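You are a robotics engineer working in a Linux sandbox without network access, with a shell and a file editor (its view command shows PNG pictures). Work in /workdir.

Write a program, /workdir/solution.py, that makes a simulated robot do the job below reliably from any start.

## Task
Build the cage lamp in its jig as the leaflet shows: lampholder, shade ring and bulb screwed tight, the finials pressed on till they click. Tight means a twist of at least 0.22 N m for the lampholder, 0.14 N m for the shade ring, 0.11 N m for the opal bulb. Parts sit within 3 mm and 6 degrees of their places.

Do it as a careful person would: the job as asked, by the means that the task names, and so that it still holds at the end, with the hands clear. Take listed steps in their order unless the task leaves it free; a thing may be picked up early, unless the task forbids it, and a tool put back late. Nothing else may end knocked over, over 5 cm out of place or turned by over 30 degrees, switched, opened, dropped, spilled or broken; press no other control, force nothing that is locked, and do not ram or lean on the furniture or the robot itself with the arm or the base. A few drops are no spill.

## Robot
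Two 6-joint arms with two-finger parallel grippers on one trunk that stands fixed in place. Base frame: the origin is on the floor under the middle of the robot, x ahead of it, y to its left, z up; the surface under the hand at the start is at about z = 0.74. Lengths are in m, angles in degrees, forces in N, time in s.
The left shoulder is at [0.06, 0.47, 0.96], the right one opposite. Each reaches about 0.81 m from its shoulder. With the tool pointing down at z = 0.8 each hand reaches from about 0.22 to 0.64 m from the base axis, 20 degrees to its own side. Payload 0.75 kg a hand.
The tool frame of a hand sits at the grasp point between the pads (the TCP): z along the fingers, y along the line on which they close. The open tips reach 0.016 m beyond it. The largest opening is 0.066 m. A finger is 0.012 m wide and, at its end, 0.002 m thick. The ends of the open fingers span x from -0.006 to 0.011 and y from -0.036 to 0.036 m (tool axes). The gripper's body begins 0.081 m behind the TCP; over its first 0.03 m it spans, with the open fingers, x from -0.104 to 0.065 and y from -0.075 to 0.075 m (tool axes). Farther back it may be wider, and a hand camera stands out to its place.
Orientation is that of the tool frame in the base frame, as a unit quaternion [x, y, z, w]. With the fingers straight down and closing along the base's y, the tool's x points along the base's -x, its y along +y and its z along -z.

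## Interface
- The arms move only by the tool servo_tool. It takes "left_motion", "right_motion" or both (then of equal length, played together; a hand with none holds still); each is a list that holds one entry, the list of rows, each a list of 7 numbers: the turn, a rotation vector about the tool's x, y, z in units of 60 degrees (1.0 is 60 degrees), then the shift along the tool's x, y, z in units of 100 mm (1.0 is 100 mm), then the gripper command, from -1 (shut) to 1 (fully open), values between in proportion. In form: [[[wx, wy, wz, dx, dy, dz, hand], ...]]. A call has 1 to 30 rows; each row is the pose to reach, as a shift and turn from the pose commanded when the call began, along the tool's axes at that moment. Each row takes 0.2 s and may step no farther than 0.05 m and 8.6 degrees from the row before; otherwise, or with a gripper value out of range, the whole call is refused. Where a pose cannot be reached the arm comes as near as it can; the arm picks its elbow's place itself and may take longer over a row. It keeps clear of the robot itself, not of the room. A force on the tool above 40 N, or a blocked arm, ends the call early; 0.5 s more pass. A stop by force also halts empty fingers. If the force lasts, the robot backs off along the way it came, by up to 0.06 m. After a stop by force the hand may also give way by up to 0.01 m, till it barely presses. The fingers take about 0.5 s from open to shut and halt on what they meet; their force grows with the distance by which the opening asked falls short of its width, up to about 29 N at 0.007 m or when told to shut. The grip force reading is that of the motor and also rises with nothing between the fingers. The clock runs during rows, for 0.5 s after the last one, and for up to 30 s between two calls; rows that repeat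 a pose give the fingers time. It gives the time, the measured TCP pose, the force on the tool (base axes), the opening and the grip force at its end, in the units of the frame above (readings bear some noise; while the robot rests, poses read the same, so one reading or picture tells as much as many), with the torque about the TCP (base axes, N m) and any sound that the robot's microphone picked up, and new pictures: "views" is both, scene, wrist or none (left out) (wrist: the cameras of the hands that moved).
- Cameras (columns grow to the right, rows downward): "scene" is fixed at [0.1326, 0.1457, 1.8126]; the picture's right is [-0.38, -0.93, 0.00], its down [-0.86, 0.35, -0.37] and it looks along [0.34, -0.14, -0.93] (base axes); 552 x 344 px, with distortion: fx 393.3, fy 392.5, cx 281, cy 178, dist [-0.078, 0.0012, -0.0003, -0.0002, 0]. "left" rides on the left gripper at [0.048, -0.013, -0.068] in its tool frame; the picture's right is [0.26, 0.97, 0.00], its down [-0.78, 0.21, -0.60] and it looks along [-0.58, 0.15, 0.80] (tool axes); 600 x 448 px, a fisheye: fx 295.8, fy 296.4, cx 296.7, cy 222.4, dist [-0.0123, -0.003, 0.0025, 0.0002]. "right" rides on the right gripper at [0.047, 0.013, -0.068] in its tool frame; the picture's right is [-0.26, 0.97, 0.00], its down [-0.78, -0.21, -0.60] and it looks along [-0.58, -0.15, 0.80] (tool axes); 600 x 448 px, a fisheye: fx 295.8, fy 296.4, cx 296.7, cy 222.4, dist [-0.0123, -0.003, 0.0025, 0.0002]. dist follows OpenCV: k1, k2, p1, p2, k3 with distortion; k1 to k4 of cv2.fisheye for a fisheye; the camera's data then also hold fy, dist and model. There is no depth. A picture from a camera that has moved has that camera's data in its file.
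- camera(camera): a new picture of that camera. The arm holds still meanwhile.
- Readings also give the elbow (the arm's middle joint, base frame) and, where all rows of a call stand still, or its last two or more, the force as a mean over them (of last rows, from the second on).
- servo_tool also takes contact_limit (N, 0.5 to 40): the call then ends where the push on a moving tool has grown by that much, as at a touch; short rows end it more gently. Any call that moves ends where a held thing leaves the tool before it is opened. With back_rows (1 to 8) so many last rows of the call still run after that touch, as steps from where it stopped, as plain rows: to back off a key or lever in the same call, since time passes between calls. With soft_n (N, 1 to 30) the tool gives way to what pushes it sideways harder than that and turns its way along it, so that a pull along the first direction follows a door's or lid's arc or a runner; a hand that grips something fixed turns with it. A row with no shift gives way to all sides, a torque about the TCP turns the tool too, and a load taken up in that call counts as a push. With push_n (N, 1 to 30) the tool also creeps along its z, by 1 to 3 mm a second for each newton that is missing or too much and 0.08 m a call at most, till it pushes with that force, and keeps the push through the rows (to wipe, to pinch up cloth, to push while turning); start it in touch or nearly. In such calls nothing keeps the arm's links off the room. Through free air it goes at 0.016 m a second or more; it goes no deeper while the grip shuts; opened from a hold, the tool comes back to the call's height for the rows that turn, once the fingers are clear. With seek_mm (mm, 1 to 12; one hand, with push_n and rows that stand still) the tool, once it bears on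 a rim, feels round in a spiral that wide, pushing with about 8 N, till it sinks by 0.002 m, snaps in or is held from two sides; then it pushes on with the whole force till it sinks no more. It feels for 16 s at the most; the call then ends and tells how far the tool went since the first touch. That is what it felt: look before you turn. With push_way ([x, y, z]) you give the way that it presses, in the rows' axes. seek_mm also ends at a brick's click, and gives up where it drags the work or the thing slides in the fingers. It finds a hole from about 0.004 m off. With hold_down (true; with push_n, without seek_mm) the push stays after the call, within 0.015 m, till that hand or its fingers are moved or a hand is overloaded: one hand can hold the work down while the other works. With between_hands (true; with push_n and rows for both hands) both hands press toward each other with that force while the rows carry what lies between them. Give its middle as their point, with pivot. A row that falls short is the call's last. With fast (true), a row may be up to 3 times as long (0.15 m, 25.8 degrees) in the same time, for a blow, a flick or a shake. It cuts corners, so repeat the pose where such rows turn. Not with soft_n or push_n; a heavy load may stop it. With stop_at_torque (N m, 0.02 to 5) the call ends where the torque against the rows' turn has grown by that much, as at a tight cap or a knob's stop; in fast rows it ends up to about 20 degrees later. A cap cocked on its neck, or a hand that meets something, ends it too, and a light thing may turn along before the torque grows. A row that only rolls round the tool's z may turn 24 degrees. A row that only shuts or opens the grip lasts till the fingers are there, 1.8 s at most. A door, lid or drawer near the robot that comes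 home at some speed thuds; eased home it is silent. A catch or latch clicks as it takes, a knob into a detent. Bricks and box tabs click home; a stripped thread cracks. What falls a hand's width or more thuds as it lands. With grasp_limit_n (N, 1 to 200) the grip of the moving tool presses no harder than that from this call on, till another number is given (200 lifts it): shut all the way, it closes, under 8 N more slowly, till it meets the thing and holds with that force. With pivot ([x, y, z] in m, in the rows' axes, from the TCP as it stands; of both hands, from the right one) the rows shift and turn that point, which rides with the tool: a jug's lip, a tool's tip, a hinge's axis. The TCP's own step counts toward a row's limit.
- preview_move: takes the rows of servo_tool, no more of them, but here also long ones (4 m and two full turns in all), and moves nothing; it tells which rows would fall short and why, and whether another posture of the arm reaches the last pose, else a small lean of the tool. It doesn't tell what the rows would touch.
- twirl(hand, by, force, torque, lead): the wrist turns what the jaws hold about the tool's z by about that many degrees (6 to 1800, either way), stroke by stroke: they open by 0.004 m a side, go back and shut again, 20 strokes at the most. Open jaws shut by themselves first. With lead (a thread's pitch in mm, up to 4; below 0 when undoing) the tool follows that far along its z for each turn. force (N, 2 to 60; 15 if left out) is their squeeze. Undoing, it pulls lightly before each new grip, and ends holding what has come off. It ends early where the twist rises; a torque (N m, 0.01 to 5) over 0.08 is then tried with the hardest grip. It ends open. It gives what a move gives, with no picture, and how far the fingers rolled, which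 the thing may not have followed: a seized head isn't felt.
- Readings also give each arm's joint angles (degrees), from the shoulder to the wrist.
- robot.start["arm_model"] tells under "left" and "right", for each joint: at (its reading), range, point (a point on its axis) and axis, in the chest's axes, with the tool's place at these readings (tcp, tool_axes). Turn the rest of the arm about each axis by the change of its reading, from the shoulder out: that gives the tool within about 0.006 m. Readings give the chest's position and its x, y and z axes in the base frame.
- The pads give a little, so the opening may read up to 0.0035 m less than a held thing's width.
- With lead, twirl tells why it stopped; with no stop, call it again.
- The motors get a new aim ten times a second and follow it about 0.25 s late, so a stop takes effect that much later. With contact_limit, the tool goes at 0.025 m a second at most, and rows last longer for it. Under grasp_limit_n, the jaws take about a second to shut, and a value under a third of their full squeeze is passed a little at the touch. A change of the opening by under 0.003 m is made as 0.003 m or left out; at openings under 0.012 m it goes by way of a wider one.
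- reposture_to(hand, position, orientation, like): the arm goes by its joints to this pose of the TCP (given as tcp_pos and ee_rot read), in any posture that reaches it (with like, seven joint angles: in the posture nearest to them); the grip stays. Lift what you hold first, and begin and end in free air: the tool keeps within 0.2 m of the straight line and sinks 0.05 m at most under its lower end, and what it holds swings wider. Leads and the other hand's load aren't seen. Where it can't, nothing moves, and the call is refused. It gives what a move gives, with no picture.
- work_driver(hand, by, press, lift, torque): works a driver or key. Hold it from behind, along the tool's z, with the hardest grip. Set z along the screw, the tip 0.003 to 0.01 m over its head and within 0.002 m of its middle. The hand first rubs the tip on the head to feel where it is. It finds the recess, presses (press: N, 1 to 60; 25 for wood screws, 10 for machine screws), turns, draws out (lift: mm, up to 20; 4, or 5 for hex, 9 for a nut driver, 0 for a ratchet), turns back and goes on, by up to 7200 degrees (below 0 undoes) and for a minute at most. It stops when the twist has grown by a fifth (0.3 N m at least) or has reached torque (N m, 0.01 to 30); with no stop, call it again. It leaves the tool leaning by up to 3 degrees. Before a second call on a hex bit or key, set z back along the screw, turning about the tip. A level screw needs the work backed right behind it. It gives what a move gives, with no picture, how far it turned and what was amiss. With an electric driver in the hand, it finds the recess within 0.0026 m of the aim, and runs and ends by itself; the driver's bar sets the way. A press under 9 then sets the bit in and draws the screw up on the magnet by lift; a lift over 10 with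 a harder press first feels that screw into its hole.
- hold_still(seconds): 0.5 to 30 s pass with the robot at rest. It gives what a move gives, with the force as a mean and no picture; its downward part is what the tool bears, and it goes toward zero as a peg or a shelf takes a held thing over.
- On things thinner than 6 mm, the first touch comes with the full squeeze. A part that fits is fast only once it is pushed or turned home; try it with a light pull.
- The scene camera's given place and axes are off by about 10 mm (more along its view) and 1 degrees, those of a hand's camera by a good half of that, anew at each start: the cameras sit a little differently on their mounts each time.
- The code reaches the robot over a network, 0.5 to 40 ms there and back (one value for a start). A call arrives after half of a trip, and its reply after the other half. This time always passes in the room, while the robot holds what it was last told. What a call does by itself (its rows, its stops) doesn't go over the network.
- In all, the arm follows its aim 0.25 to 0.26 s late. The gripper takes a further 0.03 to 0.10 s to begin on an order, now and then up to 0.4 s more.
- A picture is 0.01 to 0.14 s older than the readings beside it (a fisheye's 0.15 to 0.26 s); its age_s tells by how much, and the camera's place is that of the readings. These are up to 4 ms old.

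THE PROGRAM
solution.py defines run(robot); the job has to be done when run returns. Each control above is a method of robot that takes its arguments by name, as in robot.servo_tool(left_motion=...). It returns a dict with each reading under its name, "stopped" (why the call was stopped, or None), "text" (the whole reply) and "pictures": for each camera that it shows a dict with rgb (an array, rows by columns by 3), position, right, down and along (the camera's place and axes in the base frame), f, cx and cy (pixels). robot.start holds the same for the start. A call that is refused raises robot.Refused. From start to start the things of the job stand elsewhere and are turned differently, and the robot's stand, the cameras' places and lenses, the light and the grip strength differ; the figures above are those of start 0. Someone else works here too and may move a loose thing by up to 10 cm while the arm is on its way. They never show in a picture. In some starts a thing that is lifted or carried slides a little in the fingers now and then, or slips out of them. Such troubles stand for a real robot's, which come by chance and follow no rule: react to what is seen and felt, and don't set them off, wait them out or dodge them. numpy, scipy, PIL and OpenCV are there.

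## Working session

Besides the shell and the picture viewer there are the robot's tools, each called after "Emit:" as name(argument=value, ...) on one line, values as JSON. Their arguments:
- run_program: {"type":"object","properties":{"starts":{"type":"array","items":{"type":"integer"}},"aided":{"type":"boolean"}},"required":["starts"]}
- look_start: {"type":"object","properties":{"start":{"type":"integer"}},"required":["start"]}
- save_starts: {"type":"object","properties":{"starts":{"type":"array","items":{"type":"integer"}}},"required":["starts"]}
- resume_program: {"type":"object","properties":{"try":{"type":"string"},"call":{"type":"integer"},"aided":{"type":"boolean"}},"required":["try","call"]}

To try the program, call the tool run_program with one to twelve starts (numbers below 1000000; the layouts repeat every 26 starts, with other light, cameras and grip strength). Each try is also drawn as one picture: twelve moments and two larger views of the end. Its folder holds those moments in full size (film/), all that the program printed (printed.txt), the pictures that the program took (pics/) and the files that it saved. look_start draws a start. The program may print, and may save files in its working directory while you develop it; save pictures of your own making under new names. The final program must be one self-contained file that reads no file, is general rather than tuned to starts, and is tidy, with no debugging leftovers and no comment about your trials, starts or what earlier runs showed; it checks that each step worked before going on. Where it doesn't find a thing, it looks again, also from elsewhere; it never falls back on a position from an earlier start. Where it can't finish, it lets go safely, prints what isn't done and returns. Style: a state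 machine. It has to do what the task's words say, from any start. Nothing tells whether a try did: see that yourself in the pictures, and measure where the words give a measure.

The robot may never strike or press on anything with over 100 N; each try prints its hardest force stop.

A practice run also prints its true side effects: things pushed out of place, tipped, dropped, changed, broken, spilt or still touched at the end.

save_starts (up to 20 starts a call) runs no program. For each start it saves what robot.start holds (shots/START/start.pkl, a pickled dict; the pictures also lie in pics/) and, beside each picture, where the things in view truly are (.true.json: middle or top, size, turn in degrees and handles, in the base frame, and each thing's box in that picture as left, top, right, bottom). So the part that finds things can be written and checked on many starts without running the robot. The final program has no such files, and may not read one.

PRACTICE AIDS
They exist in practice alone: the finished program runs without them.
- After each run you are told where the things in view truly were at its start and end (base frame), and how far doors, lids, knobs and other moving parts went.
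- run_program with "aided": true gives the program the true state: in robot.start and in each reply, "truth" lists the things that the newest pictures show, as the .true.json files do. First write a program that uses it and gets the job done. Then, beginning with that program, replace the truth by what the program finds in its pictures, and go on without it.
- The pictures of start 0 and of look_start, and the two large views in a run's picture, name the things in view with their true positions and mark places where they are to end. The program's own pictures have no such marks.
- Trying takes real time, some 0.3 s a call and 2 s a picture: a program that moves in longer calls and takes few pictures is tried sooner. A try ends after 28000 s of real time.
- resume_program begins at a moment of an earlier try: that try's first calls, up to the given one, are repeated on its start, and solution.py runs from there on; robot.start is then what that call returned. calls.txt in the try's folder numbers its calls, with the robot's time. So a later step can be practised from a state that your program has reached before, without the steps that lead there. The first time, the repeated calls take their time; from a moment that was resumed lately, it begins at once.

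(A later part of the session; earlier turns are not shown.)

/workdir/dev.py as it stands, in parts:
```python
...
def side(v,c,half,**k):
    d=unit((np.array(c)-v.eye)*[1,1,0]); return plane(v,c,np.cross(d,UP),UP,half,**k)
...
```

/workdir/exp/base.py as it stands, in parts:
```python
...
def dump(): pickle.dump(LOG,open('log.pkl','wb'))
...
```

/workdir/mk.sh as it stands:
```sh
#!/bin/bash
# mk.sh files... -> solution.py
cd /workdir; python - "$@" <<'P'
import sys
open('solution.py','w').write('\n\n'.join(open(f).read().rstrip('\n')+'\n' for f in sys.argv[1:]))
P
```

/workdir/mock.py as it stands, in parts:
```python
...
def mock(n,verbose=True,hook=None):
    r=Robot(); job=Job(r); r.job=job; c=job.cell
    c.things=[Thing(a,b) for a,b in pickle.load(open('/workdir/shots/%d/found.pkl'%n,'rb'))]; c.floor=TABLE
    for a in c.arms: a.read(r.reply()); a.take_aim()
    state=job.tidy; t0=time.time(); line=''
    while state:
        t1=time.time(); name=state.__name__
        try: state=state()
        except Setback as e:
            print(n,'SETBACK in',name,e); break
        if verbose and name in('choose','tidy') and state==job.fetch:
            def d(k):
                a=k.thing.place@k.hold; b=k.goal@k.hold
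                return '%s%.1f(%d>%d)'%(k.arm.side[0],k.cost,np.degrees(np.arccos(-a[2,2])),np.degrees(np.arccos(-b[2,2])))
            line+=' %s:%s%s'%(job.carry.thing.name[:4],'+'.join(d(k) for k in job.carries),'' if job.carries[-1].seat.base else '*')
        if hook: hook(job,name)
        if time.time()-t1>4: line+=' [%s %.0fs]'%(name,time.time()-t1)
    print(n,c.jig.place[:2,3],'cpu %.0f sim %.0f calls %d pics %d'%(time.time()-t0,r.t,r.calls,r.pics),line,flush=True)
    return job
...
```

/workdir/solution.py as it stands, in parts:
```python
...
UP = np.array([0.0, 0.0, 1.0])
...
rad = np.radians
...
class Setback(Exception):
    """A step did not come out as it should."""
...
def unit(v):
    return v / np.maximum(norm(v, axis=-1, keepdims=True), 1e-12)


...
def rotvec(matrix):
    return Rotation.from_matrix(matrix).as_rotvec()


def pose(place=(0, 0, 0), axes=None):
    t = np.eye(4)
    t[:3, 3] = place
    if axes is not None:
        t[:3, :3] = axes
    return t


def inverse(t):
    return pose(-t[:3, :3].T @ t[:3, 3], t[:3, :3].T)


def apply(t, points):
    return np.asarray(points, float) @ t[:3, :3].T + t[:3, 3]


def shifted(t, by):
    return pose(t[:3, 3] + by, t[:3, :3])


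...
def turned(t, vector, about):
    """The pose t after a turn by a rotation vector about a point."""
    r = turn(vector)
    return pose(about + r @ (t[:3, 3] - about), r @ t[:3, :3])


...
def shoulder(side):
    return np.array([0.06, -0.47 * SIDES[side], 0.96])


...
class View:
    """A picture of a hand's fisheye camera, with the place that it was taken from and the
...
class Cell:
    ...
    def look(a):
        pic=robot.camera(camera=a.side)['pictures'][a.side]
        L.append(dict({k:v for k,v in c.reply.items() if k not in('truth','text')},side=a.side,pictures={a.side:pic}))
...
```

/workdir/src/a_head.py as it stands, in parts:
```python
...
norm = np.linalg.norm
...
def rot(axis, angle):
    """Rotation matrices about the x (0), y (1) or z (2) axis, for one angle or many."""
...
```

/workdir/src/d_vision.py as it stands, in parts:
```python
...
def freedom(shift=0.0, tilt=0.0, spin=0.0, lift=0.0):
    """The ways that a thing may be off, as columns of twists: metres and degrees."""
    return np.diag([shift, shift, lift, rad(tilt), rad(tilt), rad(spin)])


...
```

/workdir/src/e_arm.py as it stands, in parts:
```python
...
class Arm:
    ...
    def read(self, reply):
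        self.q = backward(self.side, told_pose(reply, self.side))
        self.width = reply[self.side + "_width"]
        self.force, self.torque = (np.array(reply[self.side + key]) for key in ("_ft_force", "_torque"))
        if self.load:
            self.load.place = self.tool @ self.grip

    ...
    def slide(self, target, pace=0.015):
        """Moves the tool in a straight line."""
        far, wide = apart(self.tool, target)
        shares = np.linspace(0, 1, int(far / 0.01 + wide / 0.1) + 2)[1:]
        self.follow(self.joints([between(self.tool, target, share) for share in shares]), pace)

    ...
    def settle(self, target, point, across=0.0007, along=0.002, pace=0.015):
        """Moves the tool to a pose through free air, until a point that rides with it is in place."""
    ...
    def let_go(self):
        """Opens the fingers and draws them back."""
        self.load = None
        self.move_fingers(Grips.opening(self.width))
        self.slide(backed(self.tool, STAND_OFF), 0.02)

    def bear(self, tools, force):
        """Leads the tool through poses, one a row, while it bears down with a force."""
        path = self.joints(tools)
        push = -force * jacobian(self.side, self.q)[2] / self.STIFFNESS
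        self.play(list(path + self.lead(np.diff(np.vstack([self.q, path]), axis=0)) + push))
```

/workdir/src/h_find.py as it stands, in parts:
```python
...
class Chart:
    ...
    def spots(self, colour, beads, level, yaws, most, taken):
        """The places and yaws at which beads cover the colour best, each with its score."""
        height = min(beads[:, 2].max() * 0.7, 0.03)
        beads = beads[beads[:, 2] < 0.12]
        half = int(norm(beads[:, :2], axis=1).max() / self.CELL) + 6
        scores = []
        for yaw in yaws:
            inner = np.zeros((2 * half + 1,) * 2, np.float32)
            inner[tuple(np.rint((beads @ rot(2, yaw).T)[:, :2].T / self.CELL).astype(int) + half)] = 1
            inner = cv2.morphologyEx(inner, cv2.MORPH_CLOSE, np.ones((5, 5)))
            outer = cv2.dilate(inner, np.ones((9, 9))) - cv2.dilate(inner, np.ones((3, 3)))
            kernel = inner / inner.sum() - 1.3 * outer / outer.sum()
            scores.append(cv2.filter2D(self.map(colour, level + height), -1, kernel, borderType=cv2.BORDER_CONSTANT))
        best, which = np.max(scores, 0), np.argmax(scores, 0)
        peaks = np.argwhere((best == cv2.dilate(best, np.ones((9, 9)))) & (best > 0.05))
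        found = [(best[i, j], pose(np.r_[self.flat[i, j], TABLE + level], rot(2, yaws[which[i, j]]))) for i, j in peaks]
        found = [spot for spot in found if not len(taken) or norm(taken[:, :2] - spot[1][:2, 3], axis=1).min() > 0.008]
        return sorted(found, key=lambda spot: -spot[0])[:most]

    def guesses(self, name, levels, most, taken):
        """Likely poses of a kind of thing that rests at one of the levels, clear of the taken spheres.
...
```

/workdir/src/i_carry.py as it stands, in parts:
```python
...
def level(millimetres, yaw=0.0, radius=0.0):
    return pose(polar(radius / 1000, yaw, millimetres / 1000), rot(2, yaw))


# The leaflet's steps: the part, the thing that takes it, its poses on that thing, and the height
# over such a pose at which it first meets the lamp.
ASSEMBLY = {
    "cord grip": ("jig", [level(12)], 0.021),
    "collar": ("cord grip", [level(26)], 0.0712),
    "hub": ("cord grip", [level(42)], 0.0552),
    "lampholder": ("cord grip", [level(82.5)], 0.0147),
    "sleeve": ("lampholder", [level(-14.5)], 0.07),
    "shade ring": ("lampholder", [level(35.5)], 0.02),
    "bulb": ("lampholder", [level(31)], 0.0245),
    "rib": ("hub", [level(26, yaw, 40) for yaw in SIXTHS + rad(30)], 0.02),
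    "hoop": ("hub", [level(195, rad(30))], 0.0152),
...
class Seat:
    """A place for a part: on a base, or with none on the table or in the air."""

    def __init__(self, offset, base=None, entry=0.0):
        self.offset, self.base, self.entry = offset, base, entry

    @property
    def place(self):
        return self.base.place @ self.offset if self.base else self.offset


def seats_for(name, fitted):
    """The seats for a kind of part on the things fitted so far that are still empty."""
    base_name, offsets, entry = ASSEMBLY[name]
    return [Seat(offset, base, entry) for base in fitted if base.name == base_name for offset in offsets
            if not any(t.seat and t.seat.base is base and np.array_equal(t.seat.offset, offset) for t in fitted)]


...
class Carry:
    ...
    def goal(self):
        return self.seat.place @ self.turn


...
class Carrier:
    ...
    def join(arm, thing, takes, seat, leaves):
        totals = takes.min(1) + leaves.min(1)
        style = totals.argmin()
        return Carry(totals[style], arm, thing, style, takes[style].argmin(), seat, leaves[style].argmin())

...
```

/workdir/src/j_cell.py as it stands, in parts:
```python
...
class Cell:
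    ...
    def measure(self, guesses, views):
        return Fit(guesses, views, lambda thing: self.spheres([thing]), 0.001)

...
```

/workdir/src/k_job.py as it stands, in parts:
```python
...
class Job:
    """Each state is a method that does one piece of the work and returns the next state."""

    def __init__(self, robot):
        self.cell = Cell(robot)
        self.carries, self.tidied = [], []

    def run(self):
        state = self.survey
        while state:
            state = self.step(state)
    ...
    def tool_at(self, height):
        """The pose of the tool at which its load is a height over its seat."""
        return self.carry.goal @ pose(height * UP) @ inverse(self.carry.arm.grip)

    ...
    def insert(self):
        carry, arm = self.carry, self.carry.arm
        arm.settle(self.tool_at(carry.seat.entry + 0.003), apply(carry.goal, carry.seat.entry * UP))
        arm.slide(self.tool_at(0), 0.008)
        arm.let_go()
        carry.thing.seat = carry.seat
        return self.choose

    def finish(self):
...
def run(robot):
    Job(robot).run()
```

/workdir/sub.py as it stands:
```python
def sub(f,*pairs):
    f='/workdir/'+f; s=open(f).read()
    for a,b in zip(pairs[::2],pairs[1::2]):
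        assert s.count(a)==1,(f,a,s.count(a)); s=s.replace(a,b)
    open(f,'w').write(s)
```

View /workdir/start0/pics/000_scene.png

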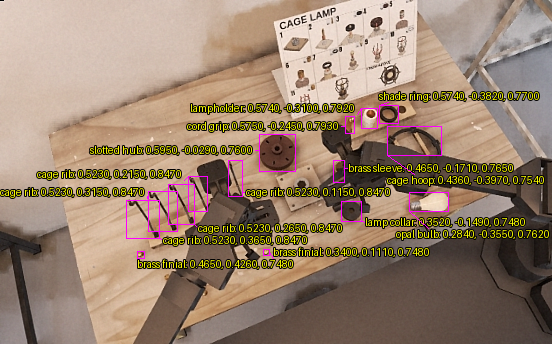

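```bash
cd /workdir; export OMP_NUM_THREADS=1; python - <<'P'
from sub import sub
sub('src/h_find.py','''        beads = beads[beads[:, 2] < 0.12]
        half = int(norm(beads[:, :2], axis=1).max() / self.CELL) + 6
        scores = []
        for yaw in yaws:
            inner = np.zeros((2 * half + 1,) * 2, np.float32)
            inner[tuple(np.rint((beads @ rot(2, yaw).T)[:, :2].T / self.CELL).astype(int) + half)] = 1
            inner = cv2.morphologyEx(inner, cv2.MORPH_CLOSE, np.ones((5, 5)))
            outer = cv2.dilate(inner, np.ones((9, 9))) - cv2.dilate(inner, np.ones((3, 3)))
''','''        half = int(norm(beads[:, :2], axis=1).max() / self.CELL) + 6

        def footprint(points):
            cells = np.zeros((2 * half + 1,) * 2, np.float32)
            cells[tuple(np.rint(points[:, :2].T / self.CELL).astype(int) + half)] = 1
            return cv2.morphologyEx(cells, cv2.MORPH_CLOSE, np.ones((5, 5)))

        scores = []
        for yaw in yaws:
            points = beads @ rot(2, yaw).T
            inner = footprint(points[points[:, 2] < 0.06])
            outer = cv2.dilate(inner, np.ones((9, 9))) * (1 - cv2.dilate(footprint(points), np.ones((3, 3))))
''')
P
(python exp/t_find.py 0 2 > v/f0.txt 2>&1 &) ; python exp/t_find.py 1 2 > v/f1.txt 2>&1; sleep 8; cat v/f0.txt v/f1.txt | grep -v '^   ' | cut -c1-110; python - <<'P'
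import pickle
L=pickle.load(open('/workdir/runs/007_start0/log.pkl','rb')); print(L[3].get('text'))
P
head -12 runs/007_start0/calls.txt | cut -c1-250; ls runs/007_start0
```

```text
0 16s 23 jig 0.84 0.29 0.28 0.28 0.24 | leaflet 0.75 0.49 | rib 0.85 0.86 0.86 0.82 0.81 0.85 | cord grip 0.65
3 14s 23 jig 0.75 0.38 0.30 0.26 0.23 | leaflet 0.74 0.50 | rib 0.85 0.84 0.85 0.84 0.82 0.78 | cord grip 0.53
7 15s 23 jig 0.80 0.25 0.23 0.23 0.23 | leaflet 0.75 0.73 | rib 0.86 0.84 0.85 0.85 0.85 0.84 | cord grip 0.63
9 15s 23 jig 0.79 0.40 0.33 0.26 0.25 | leaflet 0.71 0.47 | rib 0.86 0.84 0.85 0.85 0.84 0.83 | cord grip 0.65
16 15s 23 jig 0.78 0.32 0.27 0.24 0.24 | leaflet 0.75 0.16 | rib 0.81 0.80 0.78 0.77 0.83 0.84 | cord grip 0.5
21 14s 23 jig 0.79 0.30 0.28 0.27 0.23 | leaflet 0.75 0.73 | rib 0.82 0.83 0.81 0.83 0.83 0.82 | cord grip 0.6
2 15s 23 jig 0.80 0.27 0.27 0.27 0.25 | leaflet 0.78 0.51 | rib 0.88 0.86 0.84 0.80 0.82 0.86 | cord grip 0.56
4 15s 23 jig 0.74 0.26 0.24 0.23 0.21 | leaflet 0.72 0.49 | rib 0.85 0.86 0.85 0.86 0.83 0.81 | cord grip 0.67
8 14s 23 jig 0.84 0.34 0.29 0.28 0.27 | leaflet 0.82 0.52 | rib 0.82 0.78 0.79 0.84 0.84 0.84 | cord grip 0.54
10 14s 23 jig 0.83 0.32 0.25 0.24 0.22 | leaflet 0.78 0.50 | rib 0.82 0.84 0.82 0.76 0.75 0.78 | cord grip 0.5
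19 14s 23 jig 0.80 0.35 0.29 0.27 0.23 | leaflet 0.70 0.26 | rib 0.85 0.84 0.84 0.82 0.81 0.81 | cord grip 0.6
23 15s 23 jig 0.79 0.28 0.27 0.25 0.24 | leaflet 0.84 0.56 | rib 0.85 0.86 0.85 0.88 0.83 0.87 | cord grip 0.6
None
1 0.8 s reposture_to
2 1.5 s reposture_to
3 5.6 s servo_tool
4 9.2 s servo_tool
5 9.2 s camera
6 12.2 s servo_tool
7 12.2 s camera
8 16.5 s servo_tool
9 16.5 s camera
10 21.3 s servo_tool
11 21.3 s camera
12 26.2 s servo_tool
cal.pkl
calls.txt
film
film.png
log.pkl
pics
printed.txt
solution.py
```

```bash
cd /workdir; cat > exp/rec.py <<'P'
# ---- dev recorder (not part of the final program)
import pickle as _pk, os as _os, glob as _gl, json as _js, time as _tm, traceback as _tb
np.set_printoptions(linewidth=200, suppress=True, precision=2)
_R = dict(n=0, last=0, t=0.0, robot=None, job=None, reply=None, fits=0, index=[], log=None, truth=None)
class _Pickler(_pk.Pickler):
    def persistent_id(s, o):
        if isinstance(o, type) and globals().get(o.__name__) is o: return ('c', o.__name__)
        if o is _R['robot'] and o is not None: return ('r',)
class _Unpickler(_pk.Unpickler):
    def persistent_load(s, p): return globals()[p[1]] if p[0] == 'c' else _R['robot']
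def _dump(o, f):
    with open(f, 'wb') as h: _Pickler(h, 4).dump(o)
def _load(f):
    with open(f, 'rb') as h: return _Unpickler(h).load()
View.__getstate__ = lambda s: {k: v for k, v in s.__dict__.items() if k not in ('rgb', 'free', 'tint')}
def _vset(s, d): s.__dict__.update(d); s.rgb = np.asarray(s.picture['rgb'], np.float32)
View.__setstate__ = _vset
def _log(*a):
    if _R['log']: print(*a, file=_R['log'], flush=True)
def _f(v, k=1, d=1): return '[' + ' '.join('%.*f' % (d, x * k) for x in np.ravel(v)) + ']'
def _rel(job, arm):
    if not job.carries: return ''
    c = job.carry
    if c.arm is not arm: return ''
    try:
        t = (inverse(c.goal) @ arm.load.place) if arm.load else inverse(c.thing.place @ c.hold) @ arm.tool
        if arm.load: return 'seat' + _f(arm.load.place[:3, 3] - c.goal[:3, 3], 1e3) + _f(np.degrees(c.goal[:3, :3] @ rotvec(t[:3, :3])))
        return 'hold' + _f(t[:3, 3], 1e3) + _f(np.degrees(rotvec(t[:3, :3])))
    except Exception as e: return repr(e)
class _Robot:
    def __init__(s, r): s.r = r; s.start = r.start; s.Refused = r.Refused
    def __getattr__(s, name):
        f = getattr(s.r, name)
        def call(**k):
            r = f(**k); _R['n'] += 1
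            if 'time_s' in r: _R.update(last=_R['n'], t=r['time_s'], reply=r)
            if r.get('truth'): _R['truth'] = r['truth']
            _R['pending'] = (name, k, r)
            if name == 'camera': _log('  %d camera %s' % (_R['n'], k.get('camera')))
            return r
        return call
_call0 = Cell.call
def _call(s, name, **k):
    r = _call0(s, name, **k)
    sides = [a for a in s.arms if a.side + '_motion' in k or k.get('hand') == a.side]
    extra = ' '.join(l for l in r['text'].splitlines() if not l.startswith(('left_', 'right_', 'chest', 'time')))
    for a in sides or s.arms:
        _log('  %d %.1fs %s %s%s %s %s w%.1f F%s T%s %s %s' % (_R['n'], r['time_s'], name[:5], a.side[0], len(k[a.side + '_motion'][0]) if a.side + '_motion' in k else '',
             ''.join('%s=%s ' % (x, y) for x, y in k.items() if x not in ('left_motion', 'right_motion', 'hand', 'position', 'orientation', 'like')), _rel(_R['job'], a), a.width * 1e3, _f(a.force, 1, 0), _f(a.torque, 1, 2), r['stopped'] or '', extra[:300]))
    return r
Cell.call = _call
_measure0 = Cell.measure
def _measure(s, guesses, views, *a, **k):
    before = [t.place.copy() for t, _ in guesses]
    fit = _measure0(s, guesses, views, *a, **k); _R['fits'] += 1
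    name = 'fit/%04d_%d_%s.pkl' % (_R['n'], _R['fits'], guesses[0][0].name.replace(' ', ''))
    if len(views) < 8: _dump(dict(cell=s, guesses=guesses, views=views, places=fit.places, drifts=fit.drifts, truth=_R['truth']), name)
    _log('  FIT', name[4:-4], len(views), ' | '.join('%s %.2f/%d d%s%s e%s' % (t.name, su, se, _f(p[:3, 3] - b[:3, 3], 1e3), _f(np.degrees(rotvec(p[:3, :3] @ b[:3, :3].T))), _f(np.r_[d[:3] * 1e3, np.degrees(d[3:])])) if np.any(w) else '%s %.2f' % (t.name, su)
         for (t, w), su, se, p, b, d in zip(guesses, fit.support, fit.seen, fit.places, before, fit.doubt)), 'drift', _f(fit.drifts, 1e3))
    return fit
Cell.measure = _measure
_step0 = Job.step
def _step(s, state):
    what = s.carry.thing.name if s.carries else ''
    name = 'ck/%04d_%02d_%s.pkl' % (_R['last'], len(_R['index']) % 100, state.__name__)
    _dump((s, state.__name__), name)
    r = _R['reply']; _R['index'].append((_os.path.abspath(name), state.__name__, _R['last'], _R['t'], np.r_[r['left_tcp_pos'], r['right_tcp_pos'], r['left_width'], r['right_width']]))
    _pk.dump(_R['index'], open('ck/index.pkl', 'wb'))
    _log('%s %s (call %d, %.0fs, cpu %.0f)' % (state.__name__.upper(), what, _R['last'], _R['t'], _tm.process_time()))
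    stop = _R['cfg'].get('stop')
    if stop and state.__name__ == stop[0] and (len(stop) < 2 or what == stop[1]) and (len(stop) < 3 or sum(t.name == what and t.seat is not None for t in s.cell.things) >= stop[2]): return None
    nxt = _step0(s, state)
    if state.__name__ in ('choose', 'tidy') and s.carries and nxt and nxt.__name__ == 'fetch':
        _log('  PLAN', ' + '.join('%s %s cost %.1f lean %d>%d' % (k.thing.name, k.arm.side, k.cost, np.degrees(np.arccos(-(k.thing.place @ k.hold)[2, 2])), np.degrees(np.arccos(-(k.goal @ k.hold)[2, 2]))) for k in s.carries))
    return nxt
Job.step = _step
_stock0 = Cell.take_stock
def _stock(s, views, *a, **k):
    _dump(dict(cell=s, views=views), 'survey%d.pkl' % _R['n']); _stock0(s, views, *a, **k)
    _log('  STOCK', ' '.join('%s%s' % (t.name, _f(t.middle, 1e3, 0)) for t in s.things))
Cell.take_stock = _stock
_setback0 = Setback.__init__
def _setback(s, *a): _setback0(s, *a); _log('  SETBACK', *a)
Setback.__init__ = _setback
def run(robot):
    for d in ('ck', 'fit'): _os.makedirs(d, exist_ok=True)
    r = _R['robot'] = _Robot(robot); _R['log'] = open('log.txt', 'w'); _R['reply'] = st = robot.start
    _R['cfg'] = cfg = _js.load(open('/workdir/cfg.json'))
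    try:
        if st['time_s'] > 0.5:
            now = np.r_[st['left_tcp_pos'], st['right_tcp_pos'], st['left_width'], st['right_width']]
            rows = [row for f in sorted(_gl.glob('/workdir/runs/*/ck/index.pkl')) if cfg.get('try', '') in f for row in _pk.load(open(f, 'rb')) if row[1] in cfg.get('state', row[1])]
            row = min(rows, key=lambda row: round(norm(row[4] - now) * 1e3 + abs(row[3] - st['time_s']) * 0.1, 2))
            print('resume', row[0], row[3], st['time_s'], norm(row[4] - now)); _R.update(n=row[2], last=row[2], t=st['time_s'])
            job, state = _load(row[0]); _R['job'] = job
            for a in job.cell.arms: a.read(st)
            for k, v in Job(None, job.cell).__dict__.items(): job.__dict__.setdefault(k, v)
            job.run(getattr(job, cfg.get('enter', state)))
        else:
            job = _R['job'] = Job(r); job.run(job.survey)
    except Exception:
        _log(_tb.format_exc()); print(_tb.format_exc()[-700:])
    print('ended at call', _R['n'], 'time %.0f' % _R['t'], 'fitted', sum(t.seat is not None for t in _R['job'].cell.things))
P
python - <<'P'
from sub import sub
sub('src/k_job.py','''    def __init__(self, robot):
        self.cell = Cell(robot)
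        self.carries, self.tidied = [], []

    def run(self):
        state = self.survey
''','''    def __init__(self, robot, cell=None):
        self.cell = cell or Cell(robot)
        self.carries, self.tidied = [], []

    def run(self, state):
''','''    Job(robot).run()''','''    job = Job(robot)
    job.run(job.survey)''','''        carry, arm = self.carry, self.carry.arm
        arm.settle(self.tool_at(carry.seat.entry + 0.003), apply(carry.goal, carry.seat.entry * UP))
        arm.slide(self.tool_at(0), 0.008)
        arm.let_go()
        carry.thing.seat = carry.seat
        return self.choose
''','''        """Lowers the part past each rim on its way; where it catches, it is rubbed about till it sinks."""
        carry, arm, thing = self.carry, self.carry.arm, self.carry.thing
        for rim in carry.seat.rims:
            arm.settle(self.tool_at(rim + 0.003), apply(carry.goal, rim * UP), pace=0.008)
            arm.slide(self.tool_at(rim - 0.006), 0.004)
            for width in (0.0012, 0.002, 0.002, 0.003, 0.003, 0.004):
                if self.height < rim - 0.003:
                    break
                arm.rub(self.tool_at(rim), apply(carry.goal, rim * UP), width, 0 if thing.round else rad(4), 3)
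            else:
                raise Setback(f"the {thing.name} did not go in")
        arm.slide(self.tool_at(-0.006), 0.008)
        return self.release

    def release(self):
        carry, arm, thing = self.carry, self.carry.arm, self.carry.thing
        arm.let_go()
        thing.seat, thing.place = carry.seat, carry.goal
        return self.verify

    def verify(self):
        cell, carry, arm, thing = self.cell, self.carry, self.carry.arm, self.carry.thing
        fit = cell.measure([(thing, freedom(0.001, 1.5, 3, 0.003)), (cell.jig, freedom())], [cell.look(own) for own in cell.arms])
        thing.place = fit.places[0]
        return self.choose

    @property
    def height(self):
        """How far the carried thing is over its seat."""
        return (inverse(self.carry.goal) @ self.carry.thing.place)[2, 3]
''')
sub('src/i_carry.py','[level(12)], 0.021)','[level(12)], (21,))','[level(26)], 0.0712)','[level(26)], (57.3,))','[level(42)], 0.0552)','[level(42)], (55.2, 41.3))',
'0.0147)','(14.7,))','0.07)','(70,))','35.5)], 0.02)','35.5)], (20,))','0.0245)','(24.5,))','rad(30)], 0.02)','rad(30)], (20,))','0.0152)','(15.2,))','0.0104)','(10.4,))',
'(57.3,)','(71.2, 57.3)',
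'''    def __init__(self, offset, base=None, entry=0.0):
        self.offset, self.base, self.entry = offset, base, entry
''','''    def __init__(self, offset, base=None, rims=(0,)):
        self.offset, self.base, self.rims = offset, base, np.array(rims) / 1000
        self.entry = self.rims[0]
''','base_name, offsets, entry = ASSEMBLY','base_name, offsets, rims = ASSEMBLY','Seat(offset, base, entry) for','Seat(offset, base, rims) for',
'''and the height
# over such a pose at which it first meets the lamp.''','''and the heights
# over such a pose at which it has to get past a rim.''')
open('/workdir/src/e_arm.py','a').write('''
    def rub(self, tool, point, width, twist, force):
        """Rubs the load to and fro around a pose. The arm is stiffest along its own plane, so the
        quick strokes run that way while they drift across it and turn about the point."""
        along = unit((point - shoulder(self.side)) * [1, 1, 0])
        phases = 2 * np.pi * np.arange(1, 29) / 28
        shifts = width * (np.sin(7 * phases)[:, None] * along + np.sin(phases)[:, None] * np.cross(UP, along))
        self.bear([shifted(turned(tool, twist * np.sin(3 * phase) * UP, point), shift)
                   for phase, shift in zip(phases, shifts)] + [tool], force)
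''')
P
cat > mkdev.sh <<'P'
#!/bin/bash
# mkdev.sh 'cfg json' [extra files] -> solution.py with the recorder
cd /workdir; echo "${1:-{\}}" > cfg.json; shift; ./mk.sh src/[a-y]_*.py "$@" exp/rec.py; python -m py_compile solution.py
P
chmod +x mkdev.sh; ./mkdev.sh '{"stop":["fetch","lampholder"]}'; cat cfg.json; sed -i 's/state=job.tidy;/state=job.tidy; Job.height=-1;/' mock.py; grep -n "age_s\|def look" src/*.py
```

```text
{"stop":["fetch","lampholder"]}
src/j_cell.py:32:    def look(self, arm):
```

Emit:
run_program(starts=[0,4,19,10], aided=true)

```text
start 0: the program ran to its end; ended at 74 s after 28 calls; force stops 0; side effects: none; picture: runs/008_start0/film.png
truly, at the start (base frame, m): cord grip middle [0.575, -0.245, 0.793], turned -90.0 degrees; lamp collar middle [0.352, -0.149, 0.748], turned -90.0 degrees; slotted hub middle [0.595, -0.029, 0.76], turned -97.0 degrees; brass sleeve middle [0.465, -0.171, 0.765], turned 20.0 degrees; cage rib middle [0.523, 0.365, 0.847], turned 0.0 degrees; cage rib middle [0.523, 0.315, 0.847], turned 0.0 degrees; cage rib middle [0.523, 0.265, 0.847], turned 0.0 degrees; cage rib middle [0.523, 0.215, 0.847], turned 0.0 degrees; cage rib middle [0.523, 0.165, 0.847], turned 0.0 degrees; cage rib middle [0.523, 0.115, 0.847], turned 0.0 degrees; cage hoop middle [0.436, -0.397, 0.754], turned -88.0 degrees; lampholder middle [0.574, -0.31, 0.792], turned -89.0 degrees; shade ring middle [0.574, -0.382, 0.77], turned -95.0 degrees; opal bulb middle [0.284, -0.355, 0.762], turned 76.0 degrees; brass finial middle [0.34, 0.111, 0.748], turned 136.0 degrees; brass finial middle [0.465, 0.426, 0.748], turned 118.0 degrees
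truly, at the end (base frame, m): cord grip middle [0.575, -0.245, 0.793], turned -90.0 degrees; lamp collar middle [0.352, -0.149, 0.748], turned -90.0 degrees; slotted hub middle [0.595, -0.029, 0.76], turned -97.0 degrees; brass sleeve middle [0.465, -0.171, 0.765], turned 20.0 degrees; cage rib middle [0.523, 0.365, 0.847], turned 0.0 degrees; cage rib middle [0.523, 0.315, 0.847], turned 0.0 degrees; cage rib middle [0.523, 0.265, 0.847], turned 0.0 degrees; cage rib middle [0.523, 0.215, 0.847], turned 0.0 degrees; cage rib middle [0.523, 0.165, 0.847], turned 0.0 degrees; cage rib middle [0.523, 0.115, 0.847], turned 0.0 degrees; cage hoop middle [0.436, -0.397, 0.754], turned -88.0 degrees; lampholder middle [0.574, -0.31, 0.792], turned -89.0 degrees; shade ring middle [0.574, -0.382, 0.77], turned -95.0 degrees; opal bulb middle [0.284, -0.355, 0.762], turned 76.0 degrees; brass finial middle [0.34, 0.111, 0.748], turned 136.0 degrees; brass finial middle [0.465, 0.426, 0.748], turned 118.0 degrees
Traceback (most recent call last):
  File "solution.py", line 1807, in run
    job = _R['job'] = Job(r); job.run(job.survey)
                              ~~~~~~~^^^^^^^^^^^^
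  File "solution.py", line 1552, in run
    state = self.step(state)
  File "solution.py", line 1779, in _step
    nxt = _step0(s, state)
  File "solution.py", line 1555, in step
    return state()
  File "solution.py", line 1606, in fetch
    raise Setback(f"the {thing.name} is not where it was")
<run_path>.Setback: the finial is not where it was

ended at call 28 time 74 fitted 0

start 4: the program ran to its end; ended at 206 s after 98 calls; force stops 0; side effects: none; picture: runs/008_start4/film.png
truly, at the start (base frame, m): cord grip middle [0.625, -0.295, 0.793], turned -90.0 degrees; lamp collar middle [0.323, -0.438, 0.748], turned -13.0 degrees; slotted hub middle [0.399, -0.278, 0.76], turned -64.0 degrees; brass sleeve middle [0.412, -0.126, 0.765], turned 20.0 degrees; cage rib middle [0.573, 0.315, 0.847], turned 0.0 degrees; cage rib middle [0.573, 0.265, 0.847], turned 0.0 degrees; cage rib middle [0.573, 0.215, 0.847], turned 0.0 degrees; cage rib middle [0.573, 0.165, 0.847], turned 0.0 degrees; cage rib middle [0.573, 0.115, 0.847], turned 0.0 degrees; cage rib middle [0.573, 0.065, 0.847], turned 0.0 degrees; cage hoop middle [0.455, -0.45, 0.754], turned -90.0 degrees; lampholder middle [0.633, -0.351, 0.792], turned -86.0 degrees; shade ring middle [0.639, -0.428, 0.77], turned 86.0 degrees; opal bulb middle [0.591, -0.536, 0.762], turned 142.0 degrees; brass finial middle [0.359, -0.02, 0.748], turned 86.0 degrees; brass finial middle [0.502, 0.398, 0.748], turned -112.0 degrees
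truly, at the end (base frame, m): cord grip middle [0.52, -0.1, 0.801], turned -31.0 degrees; lamp collar middle [0.52, -0.1, 0.79], turned 118.0 degrees; slotted hub middle [0.52, -0.1, 0.818], turned -91.0 degrees; brass sleeve middle [0.412, -0.126, 0.765], turned 20.0 degrees; cage rib middle [0.573, 0.315, 0.847], turned 0.0 degrees; cage rib middle [0.573, 0.265, 0.847], turned 0.0 degrees; cage rib middle [0.573, 0.215, 0.847], turned 0.0 degrees; cage rib middle [0.573, 0.165, 0.847], turned 0.0 degrees; cage rib middle [0.573, 0.115, 0.847], turned 0.0 degrees; cage rib middle [0.573, 0.065, 0.847], turned 0.0 degrees; cage hoop middle [0.455, -0.45, 0.754], turned -90.0 degrees; lampholder middle [0.633, -0.351, 0.792], turned -86.0 degrees; shade ring middle [0.639, -0.428, 0.77], turned 86.0 degrees; opal bulb middle [0.591, -0.536, 0.762], turned 142.0 degrees; brass finial middle [0.359, -0.02, 0.748], turned 86.0 degrees; brass finial middle [0.502, 0.398, 0.748], turned -112.0 degrees
ended at call 98 time 206 fitted 3

start 19: the program ran to its end; ended at 159 s after 73 calls; force stops 0; side effects: none; picture: runs/008_start19/film.png
truly, at the start (base frame, m): cord grip middle [0.625, -0.195, 0.793], turned -90.0 degrees; lamp collar middle [0.408, -0.015, 0.748], turned -92.0 degrees; slotted hub middle [0.508, -0.144, 0.76], turned -60.0 degrees; brass sleeve middle [0.444, 0.078, 0.765], turned 130.0 degrees; cage rib middle [0.573, 0.415, 0.847], turned 0.0 degrees; cage rib middle [0.573, 0.365, 0.847], turned 0.0 degrees; cage rib middle [0.573, 0.315, 0.847], turned 0.0 degrees; cage rib middle [0.573, 0.265, 0.847], turned 0.0 degrees; cage rib middle [0.573, 0.215, 0.847], turned 0.0 degrees; cage rib middle [0.573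, 0.165, 0.847], turned 0.0 degrees; cage hoop middle [0.484, -0.321, 0.752], turned -90.0 degrees; lampholder middle [0.619, -0.244, 0.792], turned -91.0 degrees; shade ring middle [0.625, -0.325, 0.77], turned -90.0 degrees; opal bulb middle [0.625, -0.381, 0.796], turned -90.0 degrees; brass finial middle [0.448, 0.203, 0.748], turned -26.0 degrees; brass finial middle [0.456, 0.34, 0.748], turned -169.0 degrees
truly, at the end (base frame, m): cord grip middle [0.52, 0.0, 0.801], turned -90.0 degrees; lamp collar middle [0.521, 0.0, 0.79], turned -63.0 degrees; slotted hub middle [0.505, -0.145, 0.76], turned -61.0 degrees; brass sleeve middle [0.444, 0.078, 0.765], turned 130.0 degrees; cage rib middle [0.573, 0.415, 0.847], turned 0.0 degrees; cage rib middle [0.573, 0.365, 0.847], turned 0.0 degrees; cage rib middle [0.573, 0.315, 0.847], turned 0.0 degrees; cage rib middle [0.573, 0.265, 0.847], turned 0.0 degrees; cage rib middle [0.573, 0.215, 0.847], turned 0.0 degrees; cage rib middle [0.573, 0.165, 0.847], turned 0.0 degrees; cage hoop middle [0.484, -0.321, 0.752], turned -90.0 degrees; lampholder middle [0.619, -0.244, 0.792], turned -91.0 degrees; shade ring middle [0.625, -0.325, 0.77], turned -90.0 degrees; opal bulb middle [0.625, -0.381, 0.796], turned -90.0 degrees; brass finial middle [0.321, 0.292, 0.748], turned 110.0 degrees; brass finial middle [0.609, 0.087, 0.748], turned 166.0 degrees
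^^^^^^^^^^^^^^^^^^^
  File "solution.py", line 816, in slide
    self.follow(self.joints([between(self.tool, target, share) for share in shares]), pace)
    ~~~~~~~~~~~^^^^^^^^^^^^^^^^^^^^^^^^^^^^^^^^^^^^^^^^^^^^^^^^^^^^^^^^^^^^^^^^^^^^^^^^^^^^
  File "solution.py", line 804, in follow
    self.play(aims + aims[-1:] * 2 + [path[-1] + self.middle], **options)
    ~~~~~~~~~^^^^^^^^^^^^^^^^^^^^^^^^^^^^^^^^^^^^^^^^^^^^^^^^^^^^^^^^^^^^
  File "solution.py", line 790, in play
    raise Setback(f"the {self.side} arm was stopped: {reply['stopped']}")
<run_path>.Setback: the right arm was stopped: stopped in row 6 (right hand): the held thing left the tool; the commanded pose is now the measured one

ended at call 73 time 159 fitted 2

start 10: the program ran to its end; ended at 140 s after 46 calls; force stops 0; side effects: cl grip is still touched; picture: runs/008_start10/film.png
truly, at the start (base frame, m): cord grip middle [0.475, -0.295, 0.793], turned -90.0 degrees; lamp collar middle [0.238, -0.053, 0.748], turned -164.0 degrees; slotted hub middle [0.493, -0.112, 0.76], turned 87.0 degrees; brass sleeve middle [0.356, -0.306, 0.765], turned 79.0 degrees; cage rib middle [0.423, 0.315, 0.847], turned 0.0 degrees; cage rib middle [0.423, 0.265, 0.847], turned 0.0 degrees; cage rib middle [0.423, 0.215, 0.847], turned 0.0 degrees; cage rib middle [0.423, 0.165, 0.847], turned 0.0 degrees; cage rib middle [0.423, 0.115, 0.847], turned 0.0 degrees; cage rib middle [0.423, 0.065, 0.847], turned 0.0 degrees; cage hoop middle [0.311, -0.445, 0.754], turned -91.0 degrees; lampholder middle [0.471, -0.358, 0.792], turned -88.0 degrees; shade ring middle [0.475, -0.425, 0.77], turned -90.0 degrees; opal bulb middle [0.345, -0.209, 0.762], turned -129.0 degrees; brass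 finial middle [0.451, 0.001, 0.748], turned 36.0 degrees; brass finial middle [0.246, 0.092, 0.748], turned 54.0 degrees
truly, at the end (base frame, m): cord grip middle [0.367, -0.104, 0.823], turned -87.0 degrees; lamp collar middle [0.238, -0.053, 0.748], turned -164.0 degrees; slotted hub middle [0.493, -0.112, 0.76], turned 87.0 degrees; brass sleeve middle [0.356, -0.306, 0.765], turned 79.0 degrees; cage rib middle [0.423, 0.315, 0.847], turned 0.0 degrees; cage rib middle [0.423, 0.265, 0.847], turned 0.0 degrees; cage rib middle [0.423, 0.215, 0.847], turned 0.0 degrees; cage rib middle [0.423, 0.165, 0.847], turned 0.0 degrees; cage rib middle [0.423, 0.115, 0.847], turned 0.0 degrees; cage rib middle [0.423, 0.065, 0.847], turned 0.0 degrees; cage hoop middle [0.311, -0.445, 0.754], turned -91.0 degrees; lampholder middle [0.471, -0.358, 0.792], turned -88.0 degrees; shade ring middle [0.475, -0.425, 0.77], turned -90.0 degrees; opal bulb middle [0.345, -0.209, 0.762], turned -129.0 degrees; brass finial middle [0.451, 0.001, 0.748], turned 36.0 degrees; brass finial middle [0.246, 0.092, 0.748], turned 54.0 degrees
Traceback (most recent call last):
  File "solution.py", line 1807, in run
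    job = _R['job'] = Job(r); job.run(job.survey)
                              ~~~~~~~^^^^^^^^^^^^
  File "solution.py", line 1552, in run
    state = self.step(state)
  File "solution.py", line 1779, in _step
    nxt = _step0(s, state)
  File "solution.py", line 1555, in step
    return state()
  File "solution.py", line 1677, in insert
    raise Setback(f"the {thing.name} did not go in")
<run_path>.Setback: the cord grip did not go in

ended at call 46 time 140 fitted 0
```

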